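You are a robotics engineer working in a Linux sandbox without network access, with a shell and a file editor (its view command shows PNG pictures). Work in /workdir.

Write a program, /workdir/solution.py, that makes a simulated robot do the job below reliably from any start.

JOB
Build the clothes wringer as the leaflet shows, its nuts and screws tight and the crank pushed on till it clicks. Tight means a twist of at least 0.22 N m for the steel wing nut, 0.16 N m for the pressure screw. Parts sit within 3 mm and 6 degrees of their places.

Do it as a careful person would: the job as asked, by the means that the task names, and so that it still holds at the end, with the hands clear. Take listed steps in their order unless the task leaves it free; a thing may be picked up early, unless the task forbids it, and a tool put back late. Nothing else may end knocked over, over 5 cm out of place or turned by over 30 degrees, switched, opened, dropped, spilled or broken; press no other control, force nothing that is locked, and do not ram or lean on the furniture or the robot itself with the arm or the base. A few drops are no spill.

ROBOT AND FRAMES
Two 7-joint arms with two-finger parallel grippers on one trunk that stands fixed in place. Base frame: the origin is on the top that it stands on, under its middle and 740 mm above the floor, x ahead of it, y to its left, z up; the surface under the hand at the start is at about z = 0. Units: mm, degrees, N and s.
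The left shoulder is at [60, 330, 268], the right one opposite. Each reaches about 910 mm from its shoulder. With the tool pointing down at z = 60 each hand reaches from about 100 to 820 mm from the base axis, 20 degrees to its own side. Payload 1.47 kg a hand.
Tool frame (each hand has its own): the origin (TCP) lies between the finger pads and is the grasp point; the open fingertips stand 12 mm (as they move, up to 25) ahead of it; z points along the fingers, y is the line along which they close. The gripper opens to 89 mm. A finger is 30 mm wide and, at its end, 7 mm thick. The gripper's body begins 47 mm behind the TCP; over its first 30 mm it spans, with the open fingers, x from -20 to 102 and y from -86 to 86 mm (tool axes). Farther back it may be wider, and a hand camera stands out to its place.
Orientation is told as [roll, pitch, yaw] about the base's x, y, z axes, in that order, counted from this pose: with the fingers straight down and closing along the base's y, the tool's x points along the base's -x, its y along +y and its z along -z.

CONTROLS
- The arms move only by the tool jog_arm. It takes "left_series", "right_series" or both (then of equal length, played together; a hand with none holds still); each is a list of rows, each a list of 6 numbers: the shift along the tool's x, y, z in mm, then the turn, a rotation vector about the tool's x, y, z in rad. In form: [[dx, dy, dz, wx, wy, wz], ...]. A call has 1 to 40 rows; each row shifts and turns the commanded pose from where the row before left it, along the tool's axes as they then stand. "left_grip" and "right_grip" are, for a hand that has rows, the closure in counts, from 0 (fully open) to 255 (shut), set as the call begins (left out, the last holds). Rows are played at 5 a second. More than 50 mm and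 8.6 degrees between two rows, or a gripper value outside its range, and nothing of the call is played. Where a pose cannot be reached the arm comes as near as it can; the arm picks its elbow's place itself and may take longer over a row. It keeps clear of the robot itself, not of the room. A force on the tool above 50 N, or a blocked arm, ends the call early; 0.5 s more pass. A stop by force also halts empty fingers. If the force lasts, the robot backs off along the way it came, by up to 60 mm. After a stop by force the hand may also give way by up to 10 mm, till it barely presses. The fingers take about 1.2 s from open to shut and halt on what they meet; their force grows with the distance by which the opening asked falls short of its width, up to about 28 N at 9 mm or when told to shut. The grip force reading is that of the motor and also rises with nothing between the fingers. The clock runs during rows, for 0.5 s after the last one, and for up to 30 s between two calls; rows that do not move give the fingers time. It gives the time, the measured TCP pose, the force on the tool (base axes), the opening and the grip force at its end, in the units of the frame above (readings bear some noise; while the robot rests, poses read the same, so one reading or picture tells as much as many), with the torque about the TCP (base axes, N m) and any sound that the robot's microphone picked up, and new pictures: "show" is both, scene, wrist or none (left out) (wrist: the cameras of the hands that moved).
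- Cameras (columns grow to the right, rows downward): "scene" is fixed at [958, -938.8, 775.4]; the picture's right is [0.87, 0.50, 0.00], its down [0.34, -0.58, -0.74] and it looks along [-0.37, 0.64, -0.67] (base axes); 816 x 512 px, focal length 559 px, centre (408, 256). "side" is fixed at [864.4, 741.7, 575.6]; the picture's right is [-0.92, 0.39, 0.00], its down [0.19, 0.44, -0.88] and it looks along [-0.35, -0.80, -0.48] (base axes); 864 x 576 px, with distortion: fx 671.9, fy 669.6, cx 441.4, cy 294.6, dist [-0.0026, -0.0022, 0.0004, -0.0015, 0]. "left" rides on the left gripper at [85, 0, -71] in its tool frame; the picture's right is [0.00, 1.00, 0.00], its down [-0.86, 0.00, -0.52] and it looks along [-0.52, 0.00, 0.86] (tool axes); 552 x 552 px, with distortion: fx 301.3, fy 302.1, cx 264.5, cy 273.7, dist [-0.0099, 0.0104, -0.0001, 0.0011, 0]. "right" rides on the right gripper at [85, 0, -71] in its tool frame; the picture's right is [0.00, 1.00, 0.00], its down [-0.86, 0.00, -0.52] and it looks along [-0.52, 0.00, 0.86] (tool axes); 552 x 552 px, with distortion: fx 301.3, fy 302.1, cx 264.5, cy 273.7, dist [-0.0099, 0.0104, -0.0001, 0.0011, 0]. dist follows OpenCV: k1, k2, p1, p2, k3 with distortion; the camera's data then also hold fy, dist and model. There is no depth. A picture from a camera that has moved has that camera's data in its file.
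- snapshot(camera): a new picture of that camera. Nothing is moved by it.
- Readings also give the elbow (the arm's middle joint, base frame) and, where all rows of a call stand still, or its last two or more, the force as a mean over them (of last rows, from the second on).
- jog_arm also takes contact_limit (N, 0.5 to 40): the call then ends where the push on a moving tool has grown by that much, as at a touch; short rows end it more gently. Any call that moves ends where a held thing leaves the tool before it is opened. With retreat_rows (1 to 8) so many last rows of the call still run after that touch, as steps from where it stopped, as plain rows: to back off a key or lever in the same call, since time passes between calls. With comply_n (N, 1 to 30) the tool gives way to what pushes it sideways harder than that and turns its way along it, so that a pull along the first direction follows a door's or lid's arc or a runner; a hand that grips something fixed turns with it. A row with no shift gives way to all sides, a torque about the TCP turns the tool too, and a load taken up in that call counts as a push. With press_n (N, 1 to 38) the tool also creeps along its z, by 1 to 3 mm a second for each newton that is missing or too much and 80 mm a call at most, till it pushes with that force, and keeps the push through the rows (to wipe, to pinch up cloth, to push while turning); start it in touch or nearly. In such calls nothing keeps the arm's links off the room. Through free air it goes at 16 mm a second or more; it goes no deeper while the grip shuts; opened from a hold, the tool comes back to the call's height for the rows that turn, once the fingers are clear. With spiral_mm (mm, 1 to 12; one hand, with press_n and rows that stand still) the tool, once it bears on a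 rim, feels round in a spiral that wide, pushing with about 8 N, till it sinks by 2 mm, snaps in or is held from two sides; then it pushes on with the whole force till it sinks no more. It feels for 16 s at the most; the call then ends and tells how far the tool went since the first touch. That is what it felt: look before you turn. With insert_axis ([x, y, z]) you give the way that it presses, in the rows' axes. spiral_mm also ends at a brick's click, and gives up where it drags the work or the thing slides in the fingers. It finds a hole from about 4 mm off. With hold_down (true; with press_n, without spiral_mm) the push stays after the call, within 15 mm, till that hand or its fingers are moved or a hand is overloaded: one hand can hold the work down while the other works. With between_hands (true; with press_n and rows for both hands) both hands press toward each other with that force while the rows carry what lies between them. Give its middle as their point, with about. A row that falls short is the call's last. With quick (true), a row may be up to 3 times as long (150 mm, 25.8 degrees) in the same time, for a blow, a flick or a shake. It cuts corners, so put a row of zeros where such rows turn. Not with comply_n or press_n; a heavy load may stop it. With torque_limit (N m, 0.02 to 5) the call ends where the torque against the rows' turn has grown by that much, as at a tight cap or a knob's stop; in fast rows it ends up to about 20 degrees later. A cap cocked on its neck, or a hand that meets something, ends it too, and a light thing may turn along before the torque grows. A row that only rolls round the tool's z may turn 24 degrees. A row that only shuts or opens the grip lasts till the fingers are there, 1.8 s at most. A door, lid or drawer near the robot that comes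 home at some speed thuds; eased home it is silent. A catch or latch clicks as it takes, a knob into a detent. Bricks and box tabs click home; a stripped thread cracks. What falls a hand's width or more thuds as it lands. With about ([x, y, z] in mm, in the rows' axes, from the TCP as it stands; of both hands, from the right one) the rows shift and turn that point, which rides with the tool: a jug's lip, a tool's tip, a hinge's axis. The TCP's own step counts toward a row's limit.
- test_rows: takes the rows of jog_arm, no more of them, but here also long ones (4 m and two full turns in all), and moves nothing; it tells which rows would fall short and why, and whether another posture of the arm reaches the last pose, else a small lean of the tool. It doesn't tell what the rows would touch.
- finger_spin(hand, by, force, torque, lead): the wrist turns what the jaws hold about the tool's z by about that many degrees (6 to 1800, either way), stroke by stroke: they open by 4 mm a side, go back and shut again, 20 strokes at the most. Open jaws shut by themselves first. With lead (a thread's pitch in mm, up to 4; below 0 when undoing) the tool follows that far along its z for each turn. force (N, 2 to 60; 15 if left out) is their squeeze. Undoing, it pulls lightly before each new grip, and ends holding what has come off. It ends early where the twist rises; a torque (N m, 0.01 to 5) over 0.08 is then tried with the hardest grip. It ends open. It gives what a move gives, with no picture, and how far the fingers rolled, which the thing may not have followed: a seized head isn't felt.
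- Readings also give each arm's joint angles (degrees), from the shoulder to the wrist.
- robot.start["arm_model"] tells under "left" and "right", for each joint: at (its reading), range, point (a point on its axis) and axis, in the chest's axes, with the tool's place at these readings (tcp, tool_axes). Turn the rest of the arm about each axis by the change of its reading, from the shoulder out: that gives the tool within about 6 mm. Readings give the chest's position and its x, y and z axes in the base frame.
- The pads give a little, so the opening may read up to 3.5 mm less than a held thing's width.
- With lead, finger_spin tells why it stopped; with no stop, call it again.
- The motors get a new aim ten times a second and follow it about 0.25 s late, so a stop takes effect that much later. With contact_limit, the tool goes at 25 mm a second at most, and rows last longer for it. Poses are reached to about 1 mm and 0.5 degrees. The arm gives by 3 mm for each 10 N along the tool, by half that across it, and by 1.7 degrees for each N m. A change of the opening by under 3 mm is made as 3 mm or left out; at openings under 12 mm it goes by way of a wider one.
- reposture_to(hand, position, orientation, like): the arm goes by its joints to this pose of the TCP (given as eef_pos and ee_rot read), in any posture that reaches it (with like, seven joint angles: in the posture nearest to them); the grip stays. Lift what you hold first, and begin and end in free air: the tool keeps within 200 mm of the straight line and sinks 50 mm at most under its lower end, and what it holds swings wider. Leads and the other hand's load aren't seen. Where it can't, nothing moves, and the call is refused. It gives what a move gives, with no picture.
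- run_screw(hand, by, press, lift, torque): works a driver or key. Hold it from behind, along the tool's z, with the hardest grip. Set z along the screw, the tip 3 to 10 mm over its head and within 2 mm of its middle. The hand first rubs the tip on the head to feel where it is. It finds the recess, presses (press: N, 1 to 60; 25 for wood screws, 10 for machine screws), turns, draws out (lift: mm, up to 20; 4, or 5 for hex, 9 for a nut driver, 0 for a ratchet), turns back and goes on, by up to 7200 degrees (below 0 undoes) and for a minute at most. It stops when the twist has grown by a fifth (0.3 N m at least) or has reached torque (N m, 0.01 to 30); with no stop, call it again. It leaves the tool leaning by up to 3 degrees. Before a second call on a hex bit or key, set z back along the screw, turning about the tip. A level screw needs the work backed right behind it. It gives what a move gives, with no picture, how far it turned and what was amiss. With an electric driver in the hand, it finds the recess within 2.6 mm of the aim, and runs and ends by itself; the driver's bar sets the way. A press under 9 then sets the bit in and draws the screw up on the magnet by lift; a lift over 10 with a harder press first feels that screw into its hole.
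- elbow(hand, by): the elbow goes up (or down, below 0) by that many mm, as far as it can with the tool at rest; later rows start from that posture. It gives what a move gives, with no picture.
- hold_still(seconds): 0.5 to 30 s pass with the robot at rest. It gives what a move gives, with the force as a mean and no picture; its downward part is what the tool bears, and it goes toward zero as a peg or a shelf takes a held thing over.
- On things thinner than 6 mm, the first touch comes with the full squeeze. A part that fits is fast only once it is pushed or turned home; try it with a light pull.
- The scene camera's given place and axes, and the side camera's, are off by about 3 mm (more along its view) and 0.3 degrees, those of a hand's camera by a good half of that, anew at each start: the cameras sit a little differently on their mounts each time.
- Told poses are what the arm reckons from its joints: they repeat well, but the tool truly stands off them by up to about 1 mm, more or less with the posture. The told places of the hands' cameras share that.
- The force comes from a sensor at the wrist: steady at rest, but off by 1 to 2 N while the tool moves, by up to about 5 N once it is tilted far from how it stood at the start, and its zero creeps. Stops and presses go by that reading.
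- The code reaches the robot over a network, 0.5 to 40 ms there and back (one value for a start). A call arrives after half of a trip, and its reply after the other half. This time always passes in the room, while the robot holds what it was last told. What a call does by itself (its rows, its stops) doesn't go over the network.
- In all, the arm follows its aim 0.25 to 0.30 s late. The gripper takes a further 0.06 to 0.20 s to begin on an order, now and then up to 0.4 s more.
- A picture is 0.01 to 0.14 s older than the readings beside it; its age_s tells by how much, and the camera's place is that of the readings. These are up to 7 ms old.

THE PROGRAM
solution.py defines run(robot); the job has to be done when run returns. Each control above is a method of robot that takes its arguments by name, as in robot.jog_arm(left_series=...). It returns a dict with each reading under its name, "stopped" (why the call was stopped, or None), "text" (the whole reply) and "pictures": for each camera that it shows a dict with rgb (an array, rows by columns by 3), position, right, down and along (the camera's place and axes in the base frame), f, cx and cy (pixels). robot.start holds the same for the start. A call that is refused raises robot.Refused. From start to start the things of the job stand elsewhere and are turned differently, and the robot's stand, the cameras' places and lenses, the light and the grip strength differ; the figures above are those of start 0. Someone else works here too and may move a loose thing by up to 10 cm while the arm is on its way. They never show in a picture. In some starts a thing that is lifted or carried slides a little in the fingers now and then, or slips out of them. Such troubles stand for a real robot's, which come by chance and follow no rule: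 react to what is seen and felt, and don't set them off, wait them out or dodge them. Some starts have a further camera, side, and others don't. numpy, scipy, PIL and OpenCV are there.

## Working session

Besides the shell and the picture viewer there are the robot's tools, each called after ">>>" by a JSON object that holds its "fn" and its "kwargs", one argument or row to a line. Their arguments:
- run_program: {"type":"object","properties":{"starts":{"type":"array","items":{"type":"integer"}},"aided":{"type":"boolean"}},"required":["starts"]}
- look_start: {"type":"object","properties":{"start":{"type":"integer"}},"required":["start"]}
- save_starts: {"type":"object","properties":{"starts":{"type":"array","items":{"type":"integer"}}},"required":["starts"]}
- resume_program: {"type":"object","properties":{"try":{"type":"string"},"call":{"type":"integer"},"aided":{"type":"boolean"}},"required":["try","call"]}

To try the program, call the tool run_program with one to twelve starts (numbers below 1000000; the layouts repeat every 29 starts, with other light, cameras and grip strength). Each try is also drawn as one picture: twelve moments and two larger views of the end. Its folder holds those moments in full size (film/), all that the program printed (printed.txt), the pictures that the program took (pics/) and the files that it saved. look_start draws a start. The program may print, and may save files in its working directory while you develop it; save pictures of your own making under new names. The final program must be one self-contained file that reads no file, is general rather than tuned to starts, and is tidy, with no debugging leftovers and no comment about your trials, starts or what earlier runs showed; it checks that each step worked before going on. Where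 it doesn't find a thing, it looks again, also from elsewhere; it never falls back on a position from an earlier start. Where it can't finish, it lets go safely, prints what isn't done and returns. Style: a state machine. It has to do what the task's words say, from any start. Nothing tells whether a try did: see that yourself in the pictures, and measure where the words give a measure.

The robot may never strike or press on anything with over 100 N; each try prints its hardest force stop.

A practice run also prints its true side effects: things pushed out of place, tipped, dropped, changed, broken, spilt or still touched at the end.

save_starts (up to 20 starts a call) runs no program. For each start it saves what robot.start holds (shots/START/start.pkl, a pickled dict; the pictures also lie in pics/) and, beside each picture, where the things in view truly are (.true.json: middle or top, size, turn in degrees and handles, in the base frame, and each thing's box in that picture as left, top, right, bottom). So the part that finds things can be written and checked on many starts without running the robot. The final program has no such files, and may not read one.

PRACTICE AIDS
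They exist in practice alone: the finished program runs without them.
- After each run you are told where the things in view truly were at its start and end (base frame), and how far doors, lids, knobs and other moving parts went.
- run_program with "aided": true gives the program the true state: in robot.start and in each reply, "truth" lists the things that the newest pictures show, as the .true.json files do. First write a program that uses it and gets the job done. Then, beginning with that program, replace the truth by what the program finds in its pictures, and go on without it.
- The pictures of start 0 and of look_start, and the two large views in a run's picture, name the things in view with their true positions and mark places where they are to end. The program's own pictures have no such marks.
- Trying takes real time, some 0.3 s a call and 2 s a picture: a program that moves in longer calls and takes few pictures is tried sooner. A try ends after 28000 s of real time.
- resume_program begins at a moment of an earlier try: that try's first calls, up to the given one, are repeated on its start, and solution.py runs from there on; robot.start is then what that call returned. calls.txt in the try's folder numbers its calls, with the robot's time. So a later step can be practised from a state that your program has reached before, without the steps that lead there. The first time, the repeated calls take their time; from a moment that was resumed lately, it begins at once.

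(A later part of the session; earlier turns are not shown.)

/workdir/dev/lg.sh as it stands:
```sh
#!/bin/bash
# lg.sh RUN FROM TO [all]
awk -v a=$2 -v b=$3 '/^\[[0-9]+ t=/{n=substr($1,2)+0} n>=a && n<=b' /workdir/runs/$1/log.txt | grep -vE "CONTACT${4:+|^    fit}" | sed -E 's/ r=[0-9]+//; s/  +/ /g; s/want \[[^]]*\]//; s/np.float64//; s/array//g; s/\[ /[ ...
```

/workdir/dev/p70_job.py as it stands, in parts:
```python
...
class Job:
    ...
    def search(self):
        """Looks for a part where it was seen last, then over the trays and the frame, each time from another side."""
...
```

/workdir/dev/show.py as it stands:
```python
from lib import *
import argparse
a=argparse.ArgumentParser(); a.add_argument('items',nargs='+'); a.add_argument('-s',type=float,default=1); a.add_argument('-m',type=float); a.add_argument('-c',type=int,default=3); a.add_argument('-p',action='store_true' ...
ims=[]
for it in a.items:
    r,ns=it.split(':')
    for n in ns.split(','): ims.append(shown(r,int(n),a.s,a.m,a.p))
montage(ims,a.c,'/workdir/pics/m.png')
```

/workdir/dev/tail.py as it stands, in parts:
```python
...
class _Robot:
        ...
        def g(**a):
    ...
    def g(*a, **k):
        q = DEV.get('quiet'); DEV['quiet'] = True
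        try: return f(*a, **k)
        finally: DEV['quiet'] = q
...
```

```bash
cd /workdir/dev; grep -nE "^\[.*(feed board|crank $)" ../runs/019_start18/log.txt | cut -c1-60 | head -40 | tr '\n' ';'; echo; n=$(grep -E "^\[.*approach: near feed" ../runs/019_start18/log.txt | head -1 | sed -E 's/\[([0-9]+).*/\1/'); ./lg.sh 019_start18 $n 1000 | cut -c1-150 | head -150
```

```text
955:[783 t=1506 r=6597] choose: near feed board ;956:[783 t=1506 r=6597] approach: near feed board ('left', a;964:[788 t=1515 r=6621] take: near feed board ;965:[791 t=1521 r=6638] carry: near feed board (45.4, array(;975:[800 t=1536 r=6686] insert: near feed board ;982:[805 t=1543 r=6727] try_beside: near feed board ;987:[809 t=1547 r=6741] insert: near feed board ;994:[814 t=1554 r=6775] try_beside: near feed board ;1001:[819 t=1559 r=6792] insert: near feed board ;1007:[823 t=1564 r=6820] let_go: near feed board ;1008:[825 t=1567 r=6830] check: near feed board ;1013:[828 t=1577 r=6850] choose: far feed board ;1014:[828 t=1577 r=6850] approach: far feed board ('right', ;1020:[832 t=1584 r=6868] take: far feed board ;1021:[835 t=1590 r=6881] carry: far feed board (45.4, array(;1031:[844 t=1605 r=6919] insert: far feed board ;1041:[851 t=1614 r=6969] let_go: far feed board ;1042:[853 t=1618 r=6977] check: far feed board ;1047:[855 t=1622 r=6987] choose: crank ;1055:[859 t=1629 r=7004] take: crank ;1073:[870 t=1650 r=7098] insert: crank ;1077:[873 t=1656 r=7141] let_go: crank ;1078:[875 t=1659 r=7152] check: crank ;1082:[877 t=1664 r=7164] hang_crank: crank ;1083:[885 t=1686 r=7219] check: crank ;1087:[887 t=1688 r=7227] press_crank: crank ;1104:[906 t=1726 r=7410] check: crank ;
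[783 t=1506] choose: near feed board 
[783 t=1506] approach: near feed board ('left', ([20. , 3.67, 15.27]), (0.0), 59.6, 0.0, True, 20)
 fit v786 board d [-2.83 0.73 2.37 0.19 -0.27 0.01] like 0.95
 fit v786 board d [-0.27 0.02 0.19 -7.31 0.02 -0.03] like 0.91
 fit v786 board d [0.27 0.3 0.1 -0.07 -0.01 0.01] like 0.95
 fit v788 board d [-1.23 0.62 0.35 0.22 -0.04 -0.01] like 0.91
 fit v788 board d [-0.02 0.32 -0.41 -1.34 -0.07 -0.03] like 0.91
 fit v788 board d [-0.05 0.09 0.03 -0.05 0.01 0.] like 0.90
 TRUTH board in frame [412.8 -70.2 19.8] yaw 179.0 tilt 0 minus mine [-2. -1.5 -0.] frame err [1.7 2.5] 92.6
[788 t=1515] take: near feed board 
[791 t=1521] carry: near feed board (45.4, ([0.1 , 0.3 , -1.3 , -0.03, 0.03, 0.]))
 fit v795 board d [0.71 -1.57 -1.46 0.15 -0.18 -0.45] like 0.83
 fit v795 board d [1.83 -1.64 -1.69 -0.09 -0.09 -0.47] like 0.84
 fit v795 frame d [-0. -0.48 0.02 0. -0.02 -0.3] like 0.50
 fit v797 board d [0.4 -0.01 -0. 0.02 0.07 -0.03] like 0.77
 fit v797 board d [1.11 -0.05 -0.22 -0.27 0.11 -0.03] like 0.78
 fit v797 frame d [-0.04 -0.01 -0.01 -0.01 -0.01 -0.23] like 0.21
 t1533 h 12.4/12.4 off [0.6 -0.3 0.4]  F [0.1 0.1 0.2] T [0. 0.02 -0.01] 
 t1534 h 11.0/11.2 off [-0.7 0.1 -0.7]  F [0.3 -0.2 0.2] T [0.04 0.04 -0.01] 
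 t1536 h 9.9/10.0 off [-0.1 0.3 0.2]  F [0.6 -0.2 0.2] T [0. 0.12 -0.05] 
[800 t=1536] insert: near feed board 
 STOP t1538 h 3.3/3.4 off [0.5 -0.2 0.3]  F [0.5 -0.7 0.7] T [0.07 0.13 0.01] 
 t1539 h 3.3/2.2 off [0.5 -0.1 0.1]  F [1.9 -0.2 2.6] T [-0. 0.16 -0.03] 
 t1540 h 3.2/1.1 off [0.5 -0.1 0.1]  F [2.7 -0.5 5.1] T [0. 0.12 -0.02] 
 t1542 h 3.2/-0.0 off [0.5 -0.1 0.1]  F [2.4 0.1 6.6] T [0. 0.06 0.] 
 t1543 h 3.2/-1.1 off [0.5 -0. 0.3]  F [3.3 0.3 8.3] T [-0.03 0.04 -0.] 
[805 t=1543] try_beside: near feed board 
 t1544 h 8.0/7.7 off [1.6 0.1 0.2]  F [0.5 -0.2 0.6] T [0.07 0.1 -0.04] 
 t1545 h 7.8/7.6 off [0.1 0. -0.8]  F [0.3 -0. 0.5] T [0.05 0.05 -0.02] 
 t1546 h 6.1/6.4 off [-0.4 -0.5 -0.8]  F [0.8 -0.5 0.5] T [0.1 0.08 -0.04] 
 t1547 h 5.0/5.2 off [-0.4 -0.3 -0.8]  F [0.6 -0.3 0.4] T [0.07 0.06 -0.03] 
[809 t=1547] insert: near feed board 
 STOP t1549 h 4.3/4.4 off [-1.5 -0.5 0.]  F [1.1 0. 1.1] T [0.03 0.22 -0.07] 
 t1550 h 4.3/3.2 off [-1.5 -0.4 0.1]  F [1.6 -0.1 3.2] T [0.01 0.18 -0.06] 
 t1551 h 4.3/2.1 off [-1.5 -0.4 0.1]  F [1.3 0.1 5.2] T [-0.01 0.12 -0.05] 
 t1552 h 4.2/1.0 off [-1.5 0.3 -0.6]  F [2. 0.4 7.] T [0.06 0.01 0.05] 
 t1554 h 4.2/-0.1 off [-1.5 0.3 -0.6]  F [1.4 0.5 8.2] T [0.05 -0.06 0.07] 
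[814 t=1554] try_beside: near feed board 
 t1555 h 8.7/8.7 off [-0.5 -0.5 -1.]  F [0.3 -0.2 0.] T [0.03 0.04 -0.02] 
 fit v816 board d [0.12 -0.02 -0.03 0.03 0.06 0.1] like 0.81
 fit v816 board d [0.36 0.01 0.04 0.35 0.11 0.1] like 0.81
 t1556 h 8.3/8.6 off [2.4 -0.3 -1.]  F [0.2 -0.3 0.3] T [0.06 -0.01 -0.] 
 t1558 h 7.1/7.4 off [1.8 0.5 -1.]  F [0.4 -0.3 -0.4] T [0.04 0.05 -0.02] 
 t1559 h 5.7/6.2 off [1.1 -0.4 0.]  F [0.3 -0.7 -0.] T [0.09 0.04 -0.01] 
[819 t=1559] insert: near feed board 
 STOP t1560 h 3.1/3.1 off [0.7 0. -0.7]  F [0.1 -0.7 1.] T [0.06 0.16 0.03] 
 t1562 h 2.6/2.0 off [1.2 -0.3 -1.1]  F [0.1 -0.3 2.1] T [0.02 0.26 -0.09] 
 t1563 h 2.3/0.9 off [1.2 -0.4 -1.]  F [0.1 -1.3 2.7] T [-0.06 0.29 -0.06] 
 t1564 h 1.4/-0.2 off [1.1 -0.5 -1.]  F [0.7 -1.9 3.7] T [-0.06 0.38 -0.07] 
[823 t=1564] let_go: near feed board 
[825 t=1567] check: near feed board 
 fit v828 board d [-0.14 0.49 6.17 -0.01 3.03 -0.32] like 0.86
 fit v828 board d [-0.03 0.49 7.92 0.43 2.41 -0.37] like 0.87
 INSPECT near feed board like 0.98 [-0.14 0.49 6.17 -0.01 3.03 -0.32]
 TRUTH board in frame [2. 53.3 84.] yaw 92.0 tilt 3 minus mine [-0.4 2. 6.] frame err [1.7 2.5] 92.6
[828 t=1577] choose: far feed board 
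[828 t=1577] approach: far feed board ('right', ([-20. , 3.67, 15.27]), (0.0), 59.6, 0.0, True, 20)
 fit v830 board d [2.35 2.27 2.73 -0.62 0.05 0.03] like 0.90
 fit v830 board d [0.71 2.18 3.16 -0.66 -0.8 0.12] like 0.87
 fit v832 board d [2.22 0.5 -0.24 0.78 0.69 -0.03] like 0.87
 fit v832 board d [-0. 0.1 -0.15 0.21 0.05 -0.02] like 0.82
 TRUTH board in frame [-445. -47.7 20.2] yaw 179.0 tilt 0 minus mine [0.3 1.5 -3.1] frame err [1.7 2.5] 92.6
[832 t=1584] take: far feed board 
[835 t=1590] carry: far feed board (45.4, ([-0.7 , -1.2 , -1.2 , 0.18, -0.11, 0.01]))
 fit v839 board d [-0.34 -0.55 -1.26 0.24 0.55 -0.14] like 0.87
 fit v839 board d [-0.19 -0.51 -1.12 0.77 0.53 -0.14] like 0.87
 fit v839 frame d [-0. -0.29 -0.01 0. 0.02 -0.25] like 0.36
 fit v841 board d [0.23 0.01 0.26 0.03 -0.05 -0.01] like 0.90
 fit v841 board d [0.58 0.03 0.35 0.23 -0.03 -0.02] like 0.90
 fit v841 frame d [0.63 0.07 0.03 0.02 0.01 -0.13] like 0.44
 t1603 h 12.9/12.4 off [0.6 0.3 0.5]  F [0.1 -0. -0.] T [0. 0.01 -0.01] 
 t1604 h 11.0/11.2 off [-0. -0.7 -0.5]  F [0.1 -0. -0.2] T [0.01 0.03 -0.01] 
 t1605 h 9.7/10.0 off [-0.2 0.2 -0.5]  F [0.1 0.3 -0.1] T [-0.03 0.01 -0.01] 
[844 t=1605] insert: far feed board 
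 STOP t1607 h 5.8/5.6 off [-0.3 0.6 0.9]  F [-1.1 1. -0.5] T [0.01 -0.02 0.09] 
 t1608 h 6.0/4.7 off [-0.3 0.5 0.9]  F [-2.2 2.1 0.2] T [0.02 -0.07 0.08] 
 t1609 h 4.8/3.6 off [-0.1 1. 0.7]  F [-0.6 0.6 0.5] T [0.02 0.03 0.07] 
 t1610 h 4.0/2.5 off [-0.6 0.7 0.7]  F [0.1 3.1 0.6] T [0.1 -0.05 0.09] 
 STOP t1612 h 1.6/1.5 off [-0.2 1.3 0.7]  F [-0.3 3.3 1.9] T [0.02 0.05 0.06] 
 t1613 h 1.6/0.5 off [-0.2 1.3 0.7]  F [0.3 0.5 0.9] T [0. 0.05 0.06] 
 t1614 h 1.4/-0.6 off [-0.3 1.4 0.8]  F [0.1 2.1 2.9] T [0.08 0.13 0.05] 
[851 t=1614] let_go: far feed board 
[853 t=1618] check: far feed board 
 fit v855 board d [-1.07 0.3 1.85 0.48 0.37 0.5] like 0.93
 fit v855 board d [-1.33 0.29 1.89 0.54 0.19 0.4] like 0.93
 INSPECT far feed board like 1.06 [-1.07 0.3 1.85 0.48 0.37 0.5]
 TRUTH board in frame [1.2 -53.8 78.] yaw 92.0 tilt 0 minus mine [0.7 1.2 -0.] frame err [1.7 2.5] 92.6
[855 t=1622] choose: crank 
[855 t=1622] approach: crank ('right', ([0. , 18.72, 22.1]), 1.1, 24.0, 0.0, True, 82)
 fit v857 crank d [-0.62 2.69 0.24 -0.47 -0.18 0.16] like 0.61
 fit v857 crank d [-0.07 -0.03 -0.38 -0.21 -0.11 0.19] like 0.50
 fit v857 crank d [0.01 -0.17 -0.06 -0.06 0.03 -0.07] like 0.51
 fit v859 crank d [0.1 0.48 1.8 0.22 1.31 0.56] like 0.57
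 fit v859 crank d [0.15 0.28 1.94 -0.07 0.62 0.29] like 0.54
 fit v859 crank d [-0.01 -0.41 0.07 0.05 0.02 -0.07] like 0.44
[859 t=1629] take: crank 
 joints [1.8, 15.2, -2.3, 72.7, 0.6, 92.4, -0.3] [-3.3, 35.0, 13.4, 107.2, 47.7, 41.7, 61.2]
 #860 jog_arm ['the right forearm leant on something, up to 20 N']
 joints [1.8, 15.2, -2.3, 72.7, 0.6, 92.4, -0.3] [-3.3, 35.0, 13.3, 107.2, 47.9, 41.2, 61.1]
 #861 jog_arm ['the right forearm leant on something, up to 24 N']
 joints [1.8, 15.2, -2.3, 72.7, 0.6, 92.4, -0.3] [-3.0, 31.4, 12.8, 108.3, 46.4, 44.2, 64.3]
 #862 jog_arm ['the right forearm leant on something, up to 23 N']
[862 t=1635] carry: crank (11.2, ([-1.8 , 0.1 , -0.3 , -0.16, -0.24, -0.15]))
 elbow {'hand': 'right', 'by': 51.47889852826597} -> [37.9, -272.2, 559.0]
 fit v865 crank d [0.78 1.05 -0.88 -1.02 0.13 0.05] like 0.33
 fit v865 crank d [0.11 2.75 1.23 -2.08 2.2 3.6] like 0.66
 fit v865 frame d [-0.28 0.57 -0.18 0.05 0.07 -0.16] like 0.35
 fit v867 crank d [-0.04 0.21 -0.17 0.09 -0.14 0.21] like 0.73
 fit v867 crank d [0.2 -2.44 1.03 -0.47 -0.01 1.] like 0.70
 fit v867 frame d [-0.25 0.96 -0.27 0.04 0.06 -0.2] like 0.46
 t1648 h 18.4/19.0 off [1.9 1.1 -0.]  F [0.1 0.1 -0.1] T [-0.03 0.02 0.04] 
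 t1649 h 17.1/17.8 off [0.3 -0.6 -0.]  F [-0.2 0.1 0.1] T [-0.03 0.04 0.02] 
 t1650 h 16.3/16.6 off [-0.2 0.5 -0.]  F [-0.1 -0.1 0.2] T [-0.03 0.04 0.02] 
[870 t=1650] insert: crank 
 t1653 h 5.5/6.6 off [-0.3 0.3 -0.]  F [0.1 0.6 0.4] T [-0.03 0.03 -0.02] 
 t1654 h 4.1/4.6 off [-0.4 -0.3 -0.]  F [0.5 2.1 1.2] T [-0.02 0. 0.11] 
 t1656 h -0.8/-0.0 off [0.2 0. -0.]  F [-0.5 1.1 0.8] T [-0.05 0.08 0.05] 
[873 t=1656] let_go: crank 
[875 t=1659] check: crank 
 fit v877 crank d [-1.45 -0.14 -1.71 4.5 1.22 2.41] like 0.55
 fit v877 crank d [-1.22 -0.37 -1.81 4.65 1.35 2.34] like 0.55
 INSPECT crank like 0.91 [-1.45 -0.14 -1.71 4.5 1.22 2.41]
[877 t=1664] hang_crank: crank 
[885 t=1686] check: crank 
 fit v887 crank d [4.47 0.95 -1.72 2.32 1.81 1.69] like 0.43
 fit v887 crank d [4.89 0.53 -2.39 2.7 1.75 1.76] like 0.46
 INSPECT crank like 0.71 [4.47 0.95 -1.72 2.32 1.81 1.69]
[887 t=1688] press_crank: crank 
 vice [[0.0, 0.0, 0.0], [-0.0, -0.0, -0.0]] [[-0.4, -0.3, 0.7], [0.0, 1.4, 0.7]] [[452.2, -10.9, 110.3], [465.3, -351.8, 103.8]]
 vice [[0.0, 0.0, 0.0], [-0.0, -0.0, -0.0]] [[0.8, 0.2, -0.7], [0.0, -0.1, -0.2]] [[452.7, -27.0, 111.4], [464.9, -328.6, 104.4]]
 vice [[-2.2, 0.0, -0.1], [2.6, -0.0, -0.0]] [[3.9, 0.4, 0.4], [-4.5, 0.1, -0.8]] [[453.0, -27.4, 110.9], [464.9, -328.6, 104.4]]
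 vice [[-2.2, 0.1, 0.1], [2.0, 0.0, -0.2]] [[8.4, 2.6, 1.9], [-7.2, 0.0, -1.5]] [[453.2, -27.7, 111.0], [464.9, -328.6, 104.4]]
 vice [[-2.2, 0.5, 0.4], [2.8, 0.0, -0.3]] [[10.5, 1.8, 2.0], [-11.7, 0.2, -2.2]] [[453.2, -28.0, 111.0], [464.9, -328.6, 104.4]]
 vice [[-2.2, 0.4, 0.4], [1.7, 0.0, -0.4]] [[12.9, 2.1, 1.2], [-13.8, 1.0, -0.7]] [[453.4, -28.3, 111.1], [465.0, -328.6, 104.4]]
 vice [[-2.2, 0.4, 0.2], [1.9, 0.2, -0.1]] [[18.4, 4.2, 2.9], [-17.0, 0.3, -1.4]] [[453.4, -28.5, 111.1], [465.0, -328.6, 104.4]]
 #900 jog_arm ['heard: snap']
 vice [[-2.2, 0.8, 0.6], [2.9, 0.1, -0.3]] [[19.8, 2.9, 2.6], [-21.3, 1.2, -0.1]] [[453.2, -29.3, 111.4], [465.1, -328.6, 104.4]]
 vice [[4.0, 0.6, 0.5], [-4.0, 0.2, -0.0]] [[11.9, -0.5, -0.2], [-16.0, 2.3, 0.9]] [[453.1, -29.3, 111.5], [465.1, -328.5, 104.5]]
 vice [[4.0, -0.1, -0.0], [-4.0, 0.5, 0.2]] [[5.2, -2.4, -1.2], [-9.4, -1.5, -1.0]] [[452.5, -29.0, 111.6], [464.7, -328.6, 104.4]]
 vice [[2.3, -0.5, -0.2], [-4.0, -0.3, -0.2]] [[2.6, -1.1, -0.6], [-3.5, -1.0, 0.1]] [[451.4, -28.9, 112.3], [464.7, -328.6, 104.4]]
 vice [[10.0, 0.0, 0.0], [-10.0, -0.0, -0.0]] [[-0.0, 0.2, -0.5], [0.1, -0.1, -0.1]] [[450.4, -20.2, 112.7], [463.8, -336.8, 102.8]]
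 vice [[10.0, 0.0, 0.0], [-10.0, -0.0, -0.0]] [[-0.0, 0.1, -0.8], [-0.1, 0.1, 0.0]] [[449.8, -9.8, 112.6], [465.0, -346.8, 103.0]]
[906 t=1726] check: crank 
 fit v908 crank d [4.93 0.68 -1.13 2.09 -0.53 -1.5] like 0.47
 fit v908 crank d [5.21 0.32 -1.52 2.43 -0.43 -1.28] like 0.48
 INSPECT crank like 0.78 [4.93 0.68 -1.13 2.09 -0.53 -1.5]
[908 t=1729] choose: None 
[908 t=1729] finish: None 
END ('finish', None) calls 909 t 1732.9 real 7430
```

```bash
cd /workdir/dev; cat > t51.py <<'E'
import glob,re,numpy as np,collections
C=collections.defaultdict(list); G=collections.defaultdict(list)
vec=lambda s: np.array(s.split(),float)
for f in sorted(glob.glob('/workdir/runs/01[689]_start*/log.txt')):
    last=None; lasting=True
    for l in open(f):
        m=re.match(r'\[(\d+) t=\d+ r=\d+\] (\w+): ([a-z ]+)',l)
        if m:
            state,name=m[2],m[3].strip(); kind=name if 'roller' in name else name.split()[-1]
            if state=='approach': lasting='True' in l
            if state=='try_beside' and lasting: C[kind].append(last['h'])
            if state in('let_go','thread') and last and lasting and prev=='insert': G[kind].append((last['h'],round(last['F'][2])))
            prev=state
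        m=re.search(r'h (\S+)/(\S+) off \[(.*?)\] want \[(.*?)\] F \[(.*?)\] T \[(.*?)\]',l)
        if m: last=dict(h=float(m[1]),off=vec(m[3]),F=vec(m[5]))
for k in G:
    print(k,'caught',sorted(C[k])); print('   landed',sorted(h for h,f in G[k]))
E
python t51.py | cut -c1-700
```

```text
pan caught [7.1, 7.3, 12.5, 15.1, 15.4, 16.2, 17.7, 19.9, 22.7, 22.8, 24.4, 24.7]
   landed [-4.4, -2.3, -2.1, -1.9, -1.7, -1.6, -1.3, -1.2, -1.2, -1.2, -1.1, -1.1, -0.7, -0.6, -0.4, -0.4, -0.3, -0.1, 0.0, 0.2, 0.5, 0.9, 1.1, 1.1, 2.5]
bearing caught [123.4, 123.5, 123.8, 123.8, 123.9, 124.0, 124.2, 124.2, 124.2, 124.4, 124.6, 125.2, 125.3, 126.1, 126.3, 126.5, 126.9, 126.9, 126.9]
   landed [47.3, 50.1, 50.2, 50.4, 50.7, 50.7, 50.8, 50.8, 50.8, 51.0, 51.0, 51.0, 51.0, 51.1, 51.2, 51.2, 51.2, 51.2, 51.2, 51.2, 51.2, 51.2, 51.3, 51.3, 51.4, 51.4, 51.4, 51.4, 51.5, 51.5, 51.5, 51.5, 51.5, 51.5, 51.5, 51.5, 51.6, 51.6, 51.6, 51.6, 51.7, 51.7, 51.7, 51.8, 51.8, 51.8, 51.8, 51.9, 51.9, 52.1, 52.1, 52.2, 52.2, 52.5, 76.0]
plain roller caught [2.6, 2.6, 2.7, 2.9, 2.9, 3.1, 3.2, 3.2, 3.2, 3.3, 3.3, 3.3, 3.5, 3.6, 22.3, 23.0, 24.0]
   landed [0.3, 0.5, 0.5, 0.6, 0.6, 0.6, 0.6, 0.7, 0.7, 0.7, 0.7, 0.7, 0.8, 0.8, 0.8, 0.9, 0.9, 0.9, 1.0, 1.0, 1.0, 1.0, 1.1, 1.1, 1.3, 2.3, 2.4]
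crank roller caught [2.5, 4.4, 4.4, 4.7, 4.7, 4.7, 4.7, 4.8, 4.8, 4.8, 4.9, 78.8]
   landed [-0.1, 0.2, 0.3, 0.3, 0.3, 0.3, 0.3, 0.4, 0.4, 0.5, 0.5, 0.5, 0.5, 0.5, 0.5, 0.6, 0.7, 0.7, 0.7, 0.7, 0.7, 0.8, 0.9, 1.4, 1.4, 2.2, 2.3]
saddle caught [55.9, 55.9, 56.1, 58.9, 59.3, 59.3, 59.5, 59.6, 59.7, 60.1, 60.3, 61.1, 61.1]
   landed [0.8, 0.9, 2.8, 3.0, 3.0, 3.1, 3.1, 3.3, 3.3, 3.4, 3.5, 3.5, 3.6, 3.6, 3.9, 3.9, 3.9, 4.0, 4.0, 4.0, 4.4, 4.6, 9.5, 11.1, 11.7, 11.8, 11.9, 12.0, 12.2, 12.2, 12.3, 12.3, 12.3, 12.3, 12.4, 12.4, 12.5, 12.5, 12.5, 12.6, 12.6, 12.7, 12.7, 12.8, 12.8, 12.8, 13.1, 13.4]
spring caught []
   landed [29.1, 29.1, 29.3, 29.8, 29.8, 29.9, 30.0, 30.0, 30.0, 30.0, 30.1, 30.1, 30.2, 30.2, 30.2, 30.4, 30.4, 30.4, 30.4, 30.5, 30.5, 30.6, 30.6, 30.6, 30.6, 30.6, 30.6, 30.7, 30.7, 30.7, 30.7, 30.7, 30.7, 30.8, 30.8, 30.9, 30.9, 30.9, 30.9, 30.9, 31.0, 31.0, 31.1, 31.2, 31.5, 31.6, 32.3]
bar caught []
   landed [-2.4, -2.1, -2.1, -1.3, -1.2, -1.2, -1.2, -1.2, -1.0, -1.0, -1.0, -0.8, -0.7, -0.7, -0.7, -0.2, -0.2, -0.2, 0.2, 0.8, 1.1, 1.7]
beam caught [11.4, 23.0, 23.5, 23.9, 24.4, 24.4, 25.0, 25.4, 26.2]
   landed [-0.3, -0.2, -0.1, 0.0, -0.0, 0.3, 0.4, 0.4, 0.4, 0.4, 0.4, 0.5, 0.7, 0.7, 0.8, 0.8, 0.9, 1.0, 1.0, 1.0, 1.1, 1.4, 2.3, 2.7]
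nut caught [6.8, 7.6, 7.6, 9.9, 10.1, 10.2, 10.2, 10.3, 10.3, 10.4, 10.5, 10.5, 10.7, 11.5, 12.1]
   landed [4.2, 4.4, 4.5, 5.0, 5.1, 5.3, 5.4, 5.5, 5.5, 5.6, 5.7, 5.8, 5.8, 5.8, 5.9, 6.0, 6.0, 6.2, 6.3, 6.4, 6.5, 6.5, 6.5, 6.6, 6.6, 6.7, 6.8, 6.8, 6.8, 6.9, 7.1, 7.1, 7.2, 7.2, 7.3, 7.4, 7.5, 7.6, 7.6, 7.6, 7.8, 7.8, 8.0, 8.2, 8.5, 8.8, 8.8, 9.0]
screw caught [5.5, 5.7, 7.0, 10.1, 15.8, 15.9, 16.1, 16.1, 16.2, 16.4, 17.3, 19.4, 19.5, 19.5, 19.6, 19.6, 19.7, 19.7, 19.8, 19.8, 19.9, 19.9, 20.1, 20.1, 20.1, 20.2, 20.2, 21.8, 22.2, 22.3, 22.3, 22.3, 22.4, 22.4, 22.5, 22.6, 22.6, 22.8, 22.9, 22.9, 23.0, 23.0, 23.1, 23.1, 23.1, 23.2, 23.4, 23.5, 23.6, 23.6, 23.6, 23.7, 23.7, 23.8, 24.0, 24.0, 24.1, 24.2, 24.3, 24.4, 24.5, 24.5, 24.5, 24.5, 24.5, 24.6, 24.6, 24.6, 24.6, 24.6, 24.7, 24.7, 24.7, 24.8, 24.9, 24.9, 25.2, 25.4, 25.4, 25.4, 25.5, 25.6, 25.6, 25.7, 25.9, 26.0, 26.0, 26.0, 28.6, 28.7, 28.7, 28.8, 28.8, 28.9, 29.0, 29.1]
   landed [-2.0, 3.5, 4.6, 4.6, 4.8, 5.0, 5.2, 5.2, 5.2, 5.2, 5.4, 5.4, 5.5, 5.5, 5.7, 5.7, 6.0, 6.0, 6.0, 6.2, 6.5, 6.6, 6.6, 6.8, 6.8, 6.8, 7.0, 7.1, 7.1, 7.1, 7.3, 7.3, 7.4, 7.6, 7.6, 7.7, 7.7, 7.9, 8.0, 8.0, 8.2, 8.2, 8.2, 8.3, 8.5, 8.9, 9.0, 9.1, 9.5]
board caught [2.7, 2.8, 2.9, 3.2, 4.2, 5.6, 6.4, 6.4, 6.6, 6.7, 6.7, 6.9]
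   landed [-1.0, -0.5, -0.4, -0.1, -0.0, -0.0, 0.0, 0.1, 0.1, 0.2, 0.2, 0.3, 0.3, 0.4, 0.4, 0.4, 0.5, 0.5, 0.5, 0.5, 0.6, 0.6, 0.7, 0.7, 0.7, 0.8, 0.8, 0.8, 0.8, 0.8, 0.9, 0.9, 0.9, 0.9, 1.0, 1.0, 1.0, 1.0, 1.0, 1.2, 1.4, 1.4, 1.4, 1.5, 1.5, 1.5, 1.7, 1.7, 1.9, 1.9, 2.1, 2.8]
crank caught [5.6, 6.2, 6.2, 6.6, 6.9, 7.4, 7.8, 7.8, 8.0, 8.1, 8.2, 8.3, 8.5, 8.6, 8.7, 8.8, 9.3, 9.4, 9.7, 11.1, 11.1, 11.6, 11.6, 11.6, 12.6, 12.7, 14.0, 14.1, 14.1, 14.2, 14.2, 14.2, 14.2, 14.2, 14.3, 14.3, 14.4, 14.4, 14.5, 14.5, 14.5, 14.5, 14.5, 14.6, 14.6, 14.6, 14.8, 14.8, 14.9, 15.1, 15.1, 15.2, 15.3, 15.3, 15.4, 15.5, 15.5, 15.5, 15.8]
   landed [-0.8, -0.8, -0.3, -0.2, -0.1, -0.0, 0.0, 0.1, 0.2, 0.2, 0.3, 0.4, 0.7, 0.9, 1.1, 1.9, 6.6, 10.4]
```

```bash
cd /workdir/dev; ./lg.sh 019_start19 55 120 x | grep -v "^ t[0-9]" | cut -c1-170 | head -50; python show.py 019_start19:$(ls ../runs/019_start19/v00[789]*.pkl | sed -E 's/.*v0*([0-9]+).pkl/\1/' | head -6 | tr '\n' ',' | sed 's/,$//') -s 1 -c 3
```

```text
[56 t=155] choose: right bearing 
[56 t=155] approach: right bearing ('right', ([0. , -15. , 25.45]), (0.6), 47.0, 51.0, True, 0)
 TRUTH bearing in frame [-359.2 -105.8 13.8] yaw 88.0 tilt 0 minus mine [-2.4 -0.9 -0.1] frame err [-0.7 -0.3] 89.9
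[60 t=165] take: right bearing 
[63 t=171] carry: right bearing (32.9, ([0. , -0.2 , -0.9 , 0.02, 0.01, 0.]))
[70 t=180] insert: right bearing 
 STOP t182 h 124.2/124.3 off [0.1 0.3 -0.]  F [0.2 0.1 -0.1] T [-0. 0.02 0.] 
[75 t=190] let_go: right bearing 
[77 t=193] check: right bearing 
 INSPECT right bearing like 1.41 [-0.44 0.17 0.05 0.13 -0.44 -0.07]
 TRUTH bearing in frame [-117.3 0.5 66.] yaw 90.0 tilt 0 minus mine [-0.5 0.7 -0.] frame err [-0.7 -0.3] 89.9
[79 t=197] choose: left bearing 
[79 t=197] approach: left bearing ('right', ([0. , 15. , 25.45]), (0.0), 47.0, 51.0, True, 0)
Setback: the bearing is no longer where it was
[83 t=205] recover: left bearing 
[86 t=210] search: left bearing 
 took in [('bearing', 1.06, [590.0, -561.0, 14.0])] missing []
[88 t=212] choose: left bearing 
[88 t=212] search: left bearing 
 took in [('bearing', 0.72, [590.0, -561.0, 14.0])] missing []
[90 t=215] choose: left bearing 
[90 t=215] search: left bearing 
 took in [] missing ['bearing']
[92 t=219] choose: left bearing 
[92 t=219] search: left bearing 
 took in [] missing ['bearing']
[94 t=225] choose: left bearing 
[94 t=225] search: left bearing 
 took in [] missing ['bearing']
[96 t=231] choose: left bearing 
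[96 t=231] search: left bearing 
 took in [] missing ['bearing']
[99 t=241] choose: left bearing 
[99 t=241] search: left bearing 
 took in [] missing ['bearing']
[102 t=251] choose: left bearing 
[102 t=251] search: left bearing 
 took in [] missing ['bearing']
[104 t=259] choose: left bearing 
[104 t=259] search: left bearing 
 took in [] missing ['bearing', 'nut']
[106 t=267] choose: left bearing 
[106 t=267] search: left bearing 
 took in [] missing ['bearing', 'nut']
[108 t=275] choose: left bearing 
[108 t=275] search: left bearing 
 took in [] missing ['bearing', 'nut']
[111 t=285] choose: left bearing 
[111 t=285] search: left bearing 
 elbow {'hand': 'right', 'by': 32.37270120975472} -> [-32.0, -329.0, 551.2]
```

View /workdir/pics/m.png

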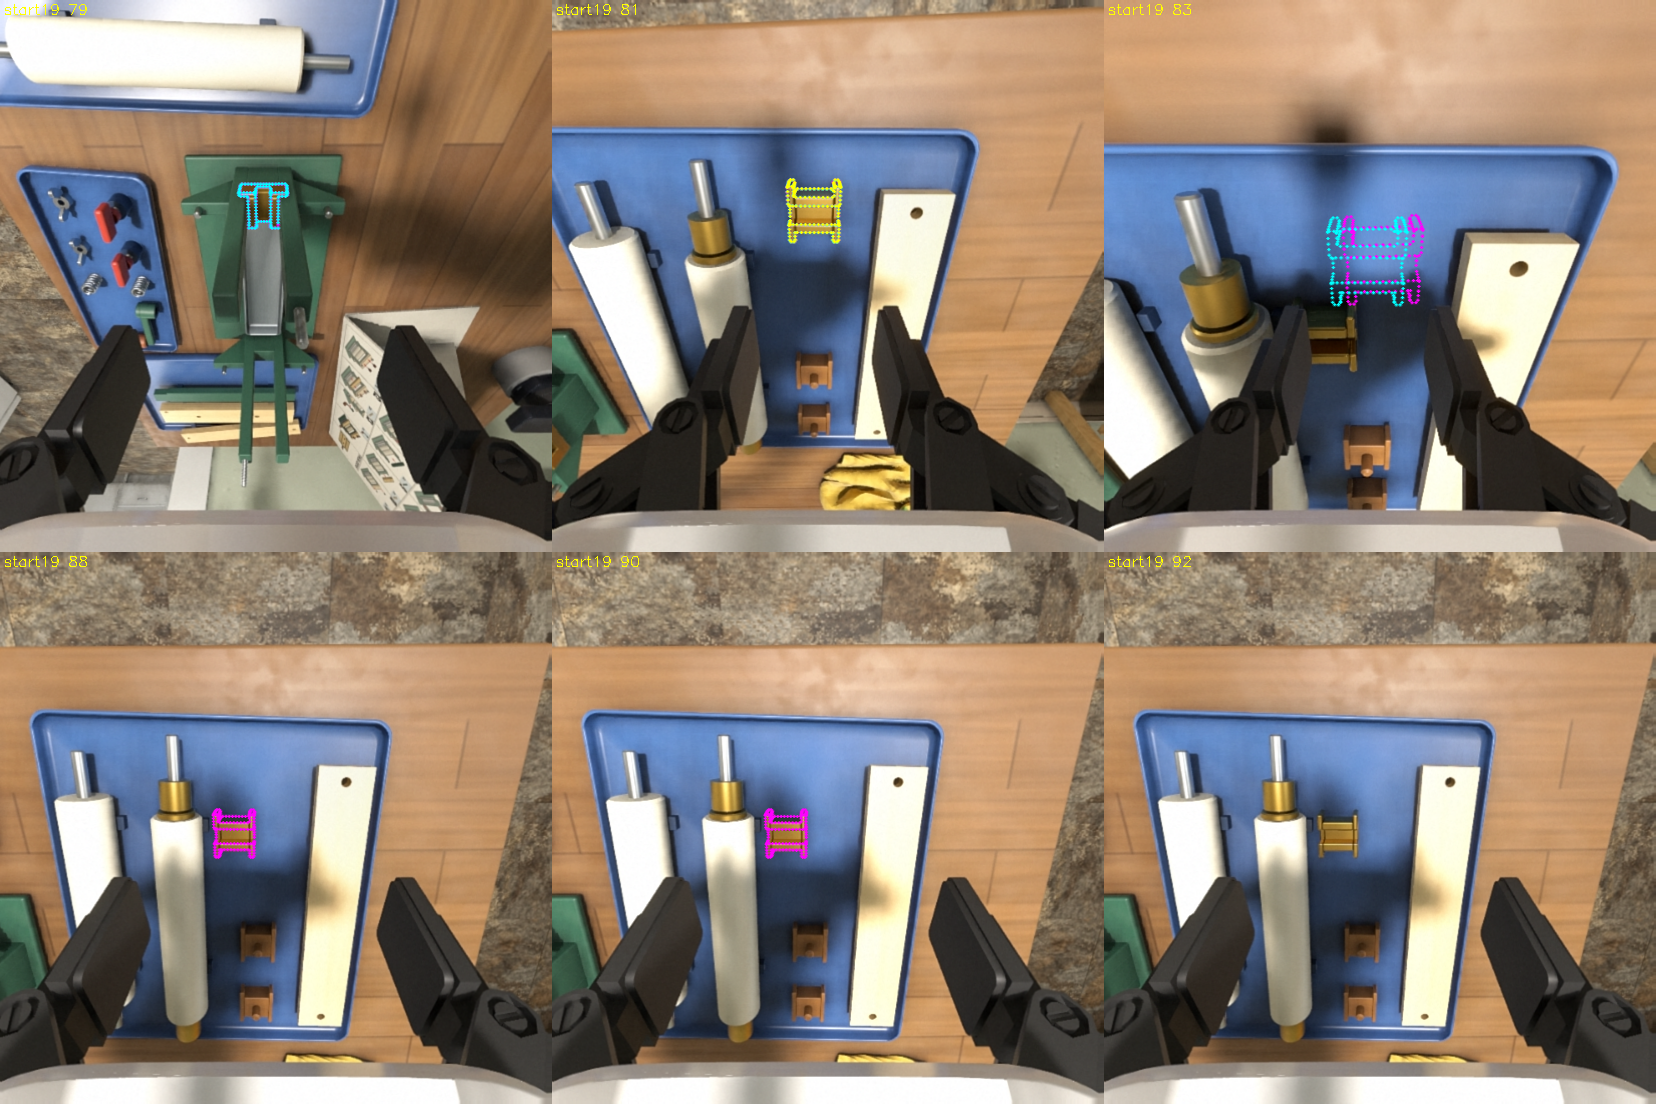

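```bash
cd /workdir/dev; grep -h "Setback" ../runs/01[689]_start*/log.txt | sed -E 's/[0-9.]+//g' | sort | uniq -c | sort -rn | cut -c1-130; cat > t52.py <<'E'
import glob,re,numpy as np,collections
vec=lambda s: np.array(s.split(),float)
for f in sorted(glob.glob('/workdir/runs/01[689]_start*/log.txt')):
    last=None; tries=[]; c=None
    for l in open(f):
        m=re.match(r'\[(\d+) t=\d+ r=\d+\] (\w+): ([a-z ]+)',l)
        if m:
            state,name=m[2],m[3].strip()
            if state=='carry': tries=[]; c=int(m[1]); g=[]
            if state=='try_beside': tries.append(last)
            if state in('tighten','recover') and 'screw' in name and len(tries)>2:
                print(f[14:-8],c,name,state,len(tries),'h',[t['h'] for t in tries[:3]],'final',last['off'][:2],'gauge',g[:2]); tries=[]
        m=re.search(r'h (\S+)/(\S+) off \[(.*?)\] want \[(.*?)\] F \[(.*?)\] T \[(.*?)\]',l)
        if m: last=dict(h=float(m[1]),off=vec(m[3]),F=vec(m[5]))
        m=re.search(r'fit v(\d+) screw d \[(.*?)\] like (.*)',l)
        if m and c: g.append((int(m[1]),vec(m[2]).round(1).tolist(),float(m[3])))
E
python t52.py
```

```text
     21 Setback: the fingers shut to  mm on the board
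     14 Setback: the frame is not to be seen
      9 Setback: row  steps farther than a row can; nothing moved
      8 Setback: the fingers met something beside the board
      5 Setback: the right arm was stopped: stopped in row  (right hand): the held thing left the tool; the commanded pose is now 
      4 Setback: the right arm did not arrive: stopped in row  (right hand): the held thing left the tool; the commanded pose is n
      4 Setback: the crank does not go in
      3 Setback: the right pressure screw has slid in the fingers
      3 Setback: the right pressure screw does not go in
      3 Setback: the right arm did not arrive: stopped in row  (right hand): the force on the tool passed its limit at  N (the rea
      3 Setback: the left pressure screw has slid in the fingers
      3 Setback: the bearing is no longer where it was
      2 Setback: the saddle is no longer where it was
      2 Setback: the right wing nut has slid in the fingers
      2 Setback: the right arm did not arrive: stopped in row  (right hand): the arm was blocked; the commanded pose is now the me
      2 Setback: the right arm did not arrive: stopped in row  (right hand): the arm was blocked (hand on something outside); the 
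      2 Setback: the frame is no longer where it was
      2 Setback: the drip pan has slid in the fingers
      2 Setback: the crank is not to be seen in its place
      2 Setback: stopped in row  (right hand): the arm was blocked (forearm on something outside); the commanded pose is now the m
      1 Setback: the spring is no longer where it was
      1 Setback: the right wing nut does not go in
      1 Setback: the plain roller does not go in
      1 Setback: the pan is no longer where it was
      1 Setback: the left pressure screw does not go in
      1 Setback: the left arm was stopped: stopped in row  (left hand): the held thing left the tool; the commanded pose is now th
      1 Setback: the fingers shut to  mm on the crank
      1 Setback: the fingers met something beside the pan
      1 Setback: the drip pan does not go in
      1 Setback: the crank roller has slid in the fingers
      1 Setback: the crank roller does not go in
      1 Setback: stopped in row  (right hand): the force on the tool passed its limit at  N (the readings are from after the stop)
016_start0 757 right pressure screw recover 7 h [25.4, 25.4, 25.7] final [1.3 1.2] gauge [(759, [-1.0, -0.1, 0.5, 0.0, -0.4, 0.0], 0.56), (759, [-2.8, -0.1, -2.6, 0.1, -1.9, 0.0], -1.0)]
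016_start0 811 right pressure screw recover 4 h [26.0, 26.0, 25.9] final [-0.7  1.4] gauge [(813, [-2.4, 0.3, 1.4, -0.0, -0.5, -0.0], -1.0), (813, [-2.0, 0.4, 2.5, -0.0, 4.6, 0.0], 0.42)]
016_start23 477 right pressure screw recover 8 h [19.7, 19.8, 19.6] final [3.7 0.5] gauge [(479, [-2.1, 0.8, 2.5, -0.0, -0.3, -0.0], 0.26), (479, [-0.4, 0.8, 5.5, 1.0, 6.4, -0.0], 0.34)]
016_start23 565 right pressure screw recover 8 h [20.2, 20.2, 20.1] final [2.7 1. ] gauge [(567, [-0.3, 0.4, 0.4, 0.5, 0.0, -0.0], 0.32), (567, [1.6, 0.4, 3.1, 0.7, 6.4, 0.1], 0.31)]
016_start26 453 right pressure screw tighten 3 h [24.2, 24.1, 24.3] final [-1.4 -2. ] gauge [(455, [-0.4, 0.8, -0.0, -0.0, -0.7, -0.0], -1.0), (455, [-1.0, 0.9, -1.1, -0.2, -2.3, 0.0], -1.0)]
016_start5 501 left pressure screw tighten 5 h [23.8, 23.7, 23.6] final [1.3 0.2] gauge [(503, [-0.4, -0.2, 0.2, 0.0, -0.2, -0.0], -1.0), (503, [-1.9, -0.2, -2.2, -0.0, -0.6, -0.0], -1.0)]
016_start9 502 left pressure screw recover 7 h [24.4, 24.5, 24.0] final [1.5 1.6] gauge [(504, [-0.5, -0.0, -0.4, 0.0, 0.5, 0.0], -1.0), (504, [-0.9, 0.0, -0.7, -0.2, 1.3, -0.0], 0.38)]
016_start9 554 left pressure screw recover 8 h [29.1, 28.8, 28.6] final [0.6 2.3] gauge [(556, [-2.4, -0.1, 2.1, -0.0, -0.1, -0.0], -1.0), (556, [-0.4, -0.1, 5.6, -1.0, 5.3, 0.0], 0.3)]
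019_start11 427 right pressure screw tighten 3 h [23.2, 23.1, 23.1] final [-1.1 -2.4] gauge [(429, [0.2, 0.4, -0.3, -0.0, -0.4, 0.0], 0.42), (431, [-0.5, -0.0, -1.3, 0.0, -0.4, 0.0], 0.31)]
019_start12 453 right pressure screw tighten 6 h [22.6, 21.8, 22.5] final [ 0.1 -2.9] gauge [(455, [-0.6, -0.4, -0.8, -0.0, -1.1, 0.0], 0.53), (457, [0.0, 0.0, -0.2, -0.0, -0.3, 0.0], 0.4)]
019_start12 562 left pressure screw tighten 3 h [23.0, 23.0, 23.1] final [1.1 2.1] gauge [(564, [1.4, -0.2, -0.1, -0.0, 0.7, 0.0], 0.52), (566, [0.0, 0.1, -0.4, -0.0, 0.3, -0.0], 0.35)]
019_start17 497 left pressure screw tighten 4 h [22.3, 22.2, 22.4] final [ 0.2 -3.2] gauge [(499, [-0.2, -0.3, -1.5, 0.0, -0.8, 0.0], 0.39), (501, [0.1, -0.1, -0.2, 0.0, -0.4, 0.0], 0.26)]
019_start18 566 right pressure screw recover 10 h [24.6, 24.9, 24.9] final [-0.2  4.6] gauge [(568, [-0.7, -0.3, -0.1, 0.0, -0.8, 0.0], 0.51), (570, [0.2, -0.1, -0.1, 0.0, -0.3, 0.0], 0.34)]
```

```bash
cd /workdir/dev; python show.py 019_start18:561,563,568,570 019_start17:492,494,499,501 019_start12:448,450,455,457 -s 2 -m 25 -c 4; ./lg.sh 019_start18 558 700 | grep -E "fit|STOP|carry|approach|TRUTH|thread" | cut -c1-140 | head -50
```

```text
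[559 t=1081] approach: right pressure screw ('right', ([0. , 0. , 60.7]), 0.0, 21.4, 0.0, True, 0)
 fit v561 screw d [0.42 -2.48 -0.06 -0.66 0.06 2.37] like 0.52
 fit v561 screw d [0.88 -0.76 2.03 0.83 0.13 0.7] like 0.47
 fit v561 screw d [-0.37 0.17 0.03 -0. -0. -2.57] like 0.40
 fit v563 screw d [-1.64 -1.35 -0.2 -0.32 0.95 4.22] like 0.56
 fit v563 screw d [-0.46 -0.93 0.87 0.07 0.66 3.75] like 0.52
 fit v563 screw d [0.14 -0.15 0.04 -0.04 0.01 0.22] like 0.51
 TRUTH screw in frame [-122.5 -132.3 29.] yaw 88.0 tilt 0 minus mine [-1.1 -56.8 25.] frame err [1.7 2.5] 92.6
[566 t=1095] carry: right pressure screw (8.0, ([-0.8 , -0.5 , -0.7 , 0.06, -0.16, -0.02]))
 fit v568 screw d [-0.68 -0.28 -0.06 0.03 -0.8 0.] like 0.51
 fit v568 frame d [-0.18 -0.58 -0.08 -0. -0. 0.11] like 0.25
 fit v568 beam d [0.33 -0.16 0.08 -0. 0. -0.01] like 0.13
 fit v570 screw d [0.15 -0.08 -0.11 0.01 -0.33 0.] like 0.34
 fit v570 frame d [-0.37 -0.16 -0.09 0.01 0. 0.1] like 0.33
 fit v570 beam d [-0.05 0. 0.17 -0. 0. -0.1] like 0.15
 STOP t1106 h 24.6/24.6 off [-0.1 -0. -0.]  F [0.1 -0.3 1.] T [0.01 -0.02 -0.01] 
 STOP t1113 h 24.9/24.9 off [0.7 1.6 -0.]  F [-0. -0.2 0.6] T [0. -0.01 -0.] 
 fit v583 screw d [0.08 -0.08 0.08 -0.01 0.06 0.] like 0.42
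 STOP t1121 h 24.9/24.9 off [2.2 0.2 -0.]  F [-0.1 0.2 1.] T [-0.04 -0.02 0.] 
 STOP t1129 h 24.8/24.8 off [-1.2 0.5 -0.]  F [-0. -0.1 1.] T [0. -0.01 -0.01] 
 STOP t1136 h 24.5/24.5 off [-1.3 2.2 -0.]  F [0.1 -0.3 0.7] T [0.03 0.01 -0.01] 
 fit v602 screw d [0.08 -0.12 0.06 -0.01 0.05 0.] like 0.44
 STOP t1144 h 24.6/24.6 off [0.8 0.2 -0.]  F [0.1 0.2 1.1] T [0.02 -0.06 -0.01] 
 STOP t1152 h 24.7/24.7 off [2.9 0.9 -0.]  F [0. -0.3 1.1] T [0.04 -0.03 -0.01] 
 STOP t1159 h 24.7/24.7 off [0.7 1.6 -0.]  F [0.2 -0.2 0.8] T [0.01 0.02 -0.] 
 fit v621 screw d [0.05 -0.1 0.09 -0.01 0.1 -0.] like 0.45
 STOP t1167 h 24.7/24.7 off [-0.5 3.1 -0.]  F [-0.1 -0. 0.5] T [0. -0.04 -0.] 
 STOP t1174 h 24.6/24.6 off [-0.4 4.7 -0.]  F [-0. -0.1 0.5] T [0.02 -0.02 -0.] 
[636 t=1180] carry: right pressure screw (8.0, ([-1. , -0.3 , -0.6 , 0.02, -0.19, -0.02]))
 fit v638 screw d [-0.26 -0.09 -0.09 -0.01 0.17 -0.] like 0.52
 fit v638 frame d [0.01 -0.62 -0.06 0.01 -0. 0.12] like 0.24
 fit v638 beam d [-0.06 -0.36 0.04 -0.01 -0. -0.06] like 0.21
 fit v640 screw d [0.33 -0.02 0.14 -0. -0.09 0.] like 0.40
 fit v640 frame d [-0.1 -0.39 0.01 0.02 0.01 0.01] like 0.32
 fit v640 beam d [0.08 -0.74 0.46 0.01 0.05 0.13] like 0.32
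 STOP t1190 h 24.0/23.9 off [-0. -0.2 -0.]  F [-0.9 -0.4 0.7] T [-0.05 0.04 0.01] 
 STOP t1204 h 7.1/7.0 off [-1.8 -0.4 -0.]  F [-0. -0.5 0.9] T [-0.03 -0.01 -0.02] 
[656 t=1206] thread: right pressure screw 
 STOP t1320 h -0.3/-0.3 off [1.7 0.1 -0.]  F [0.4 -0. 0.7] T [-0.07 -0.07 -0.18] spin 253 w 8.0
 fit v702 screw d [-1.52 -1.25 0.13 -0.1 -1.12 0.25] like 0.37
 fit v702 screw d [-4.41 -1.97 -2.51 -0.67 -0.39 0.29] like 0.36
 TRUTH screw in frame [-122.5 -132.3 29.] yaw 88.0 tilt 0 minus mine [135. -58.4 -146.] frame err [1.7 2.5] 92.6
```

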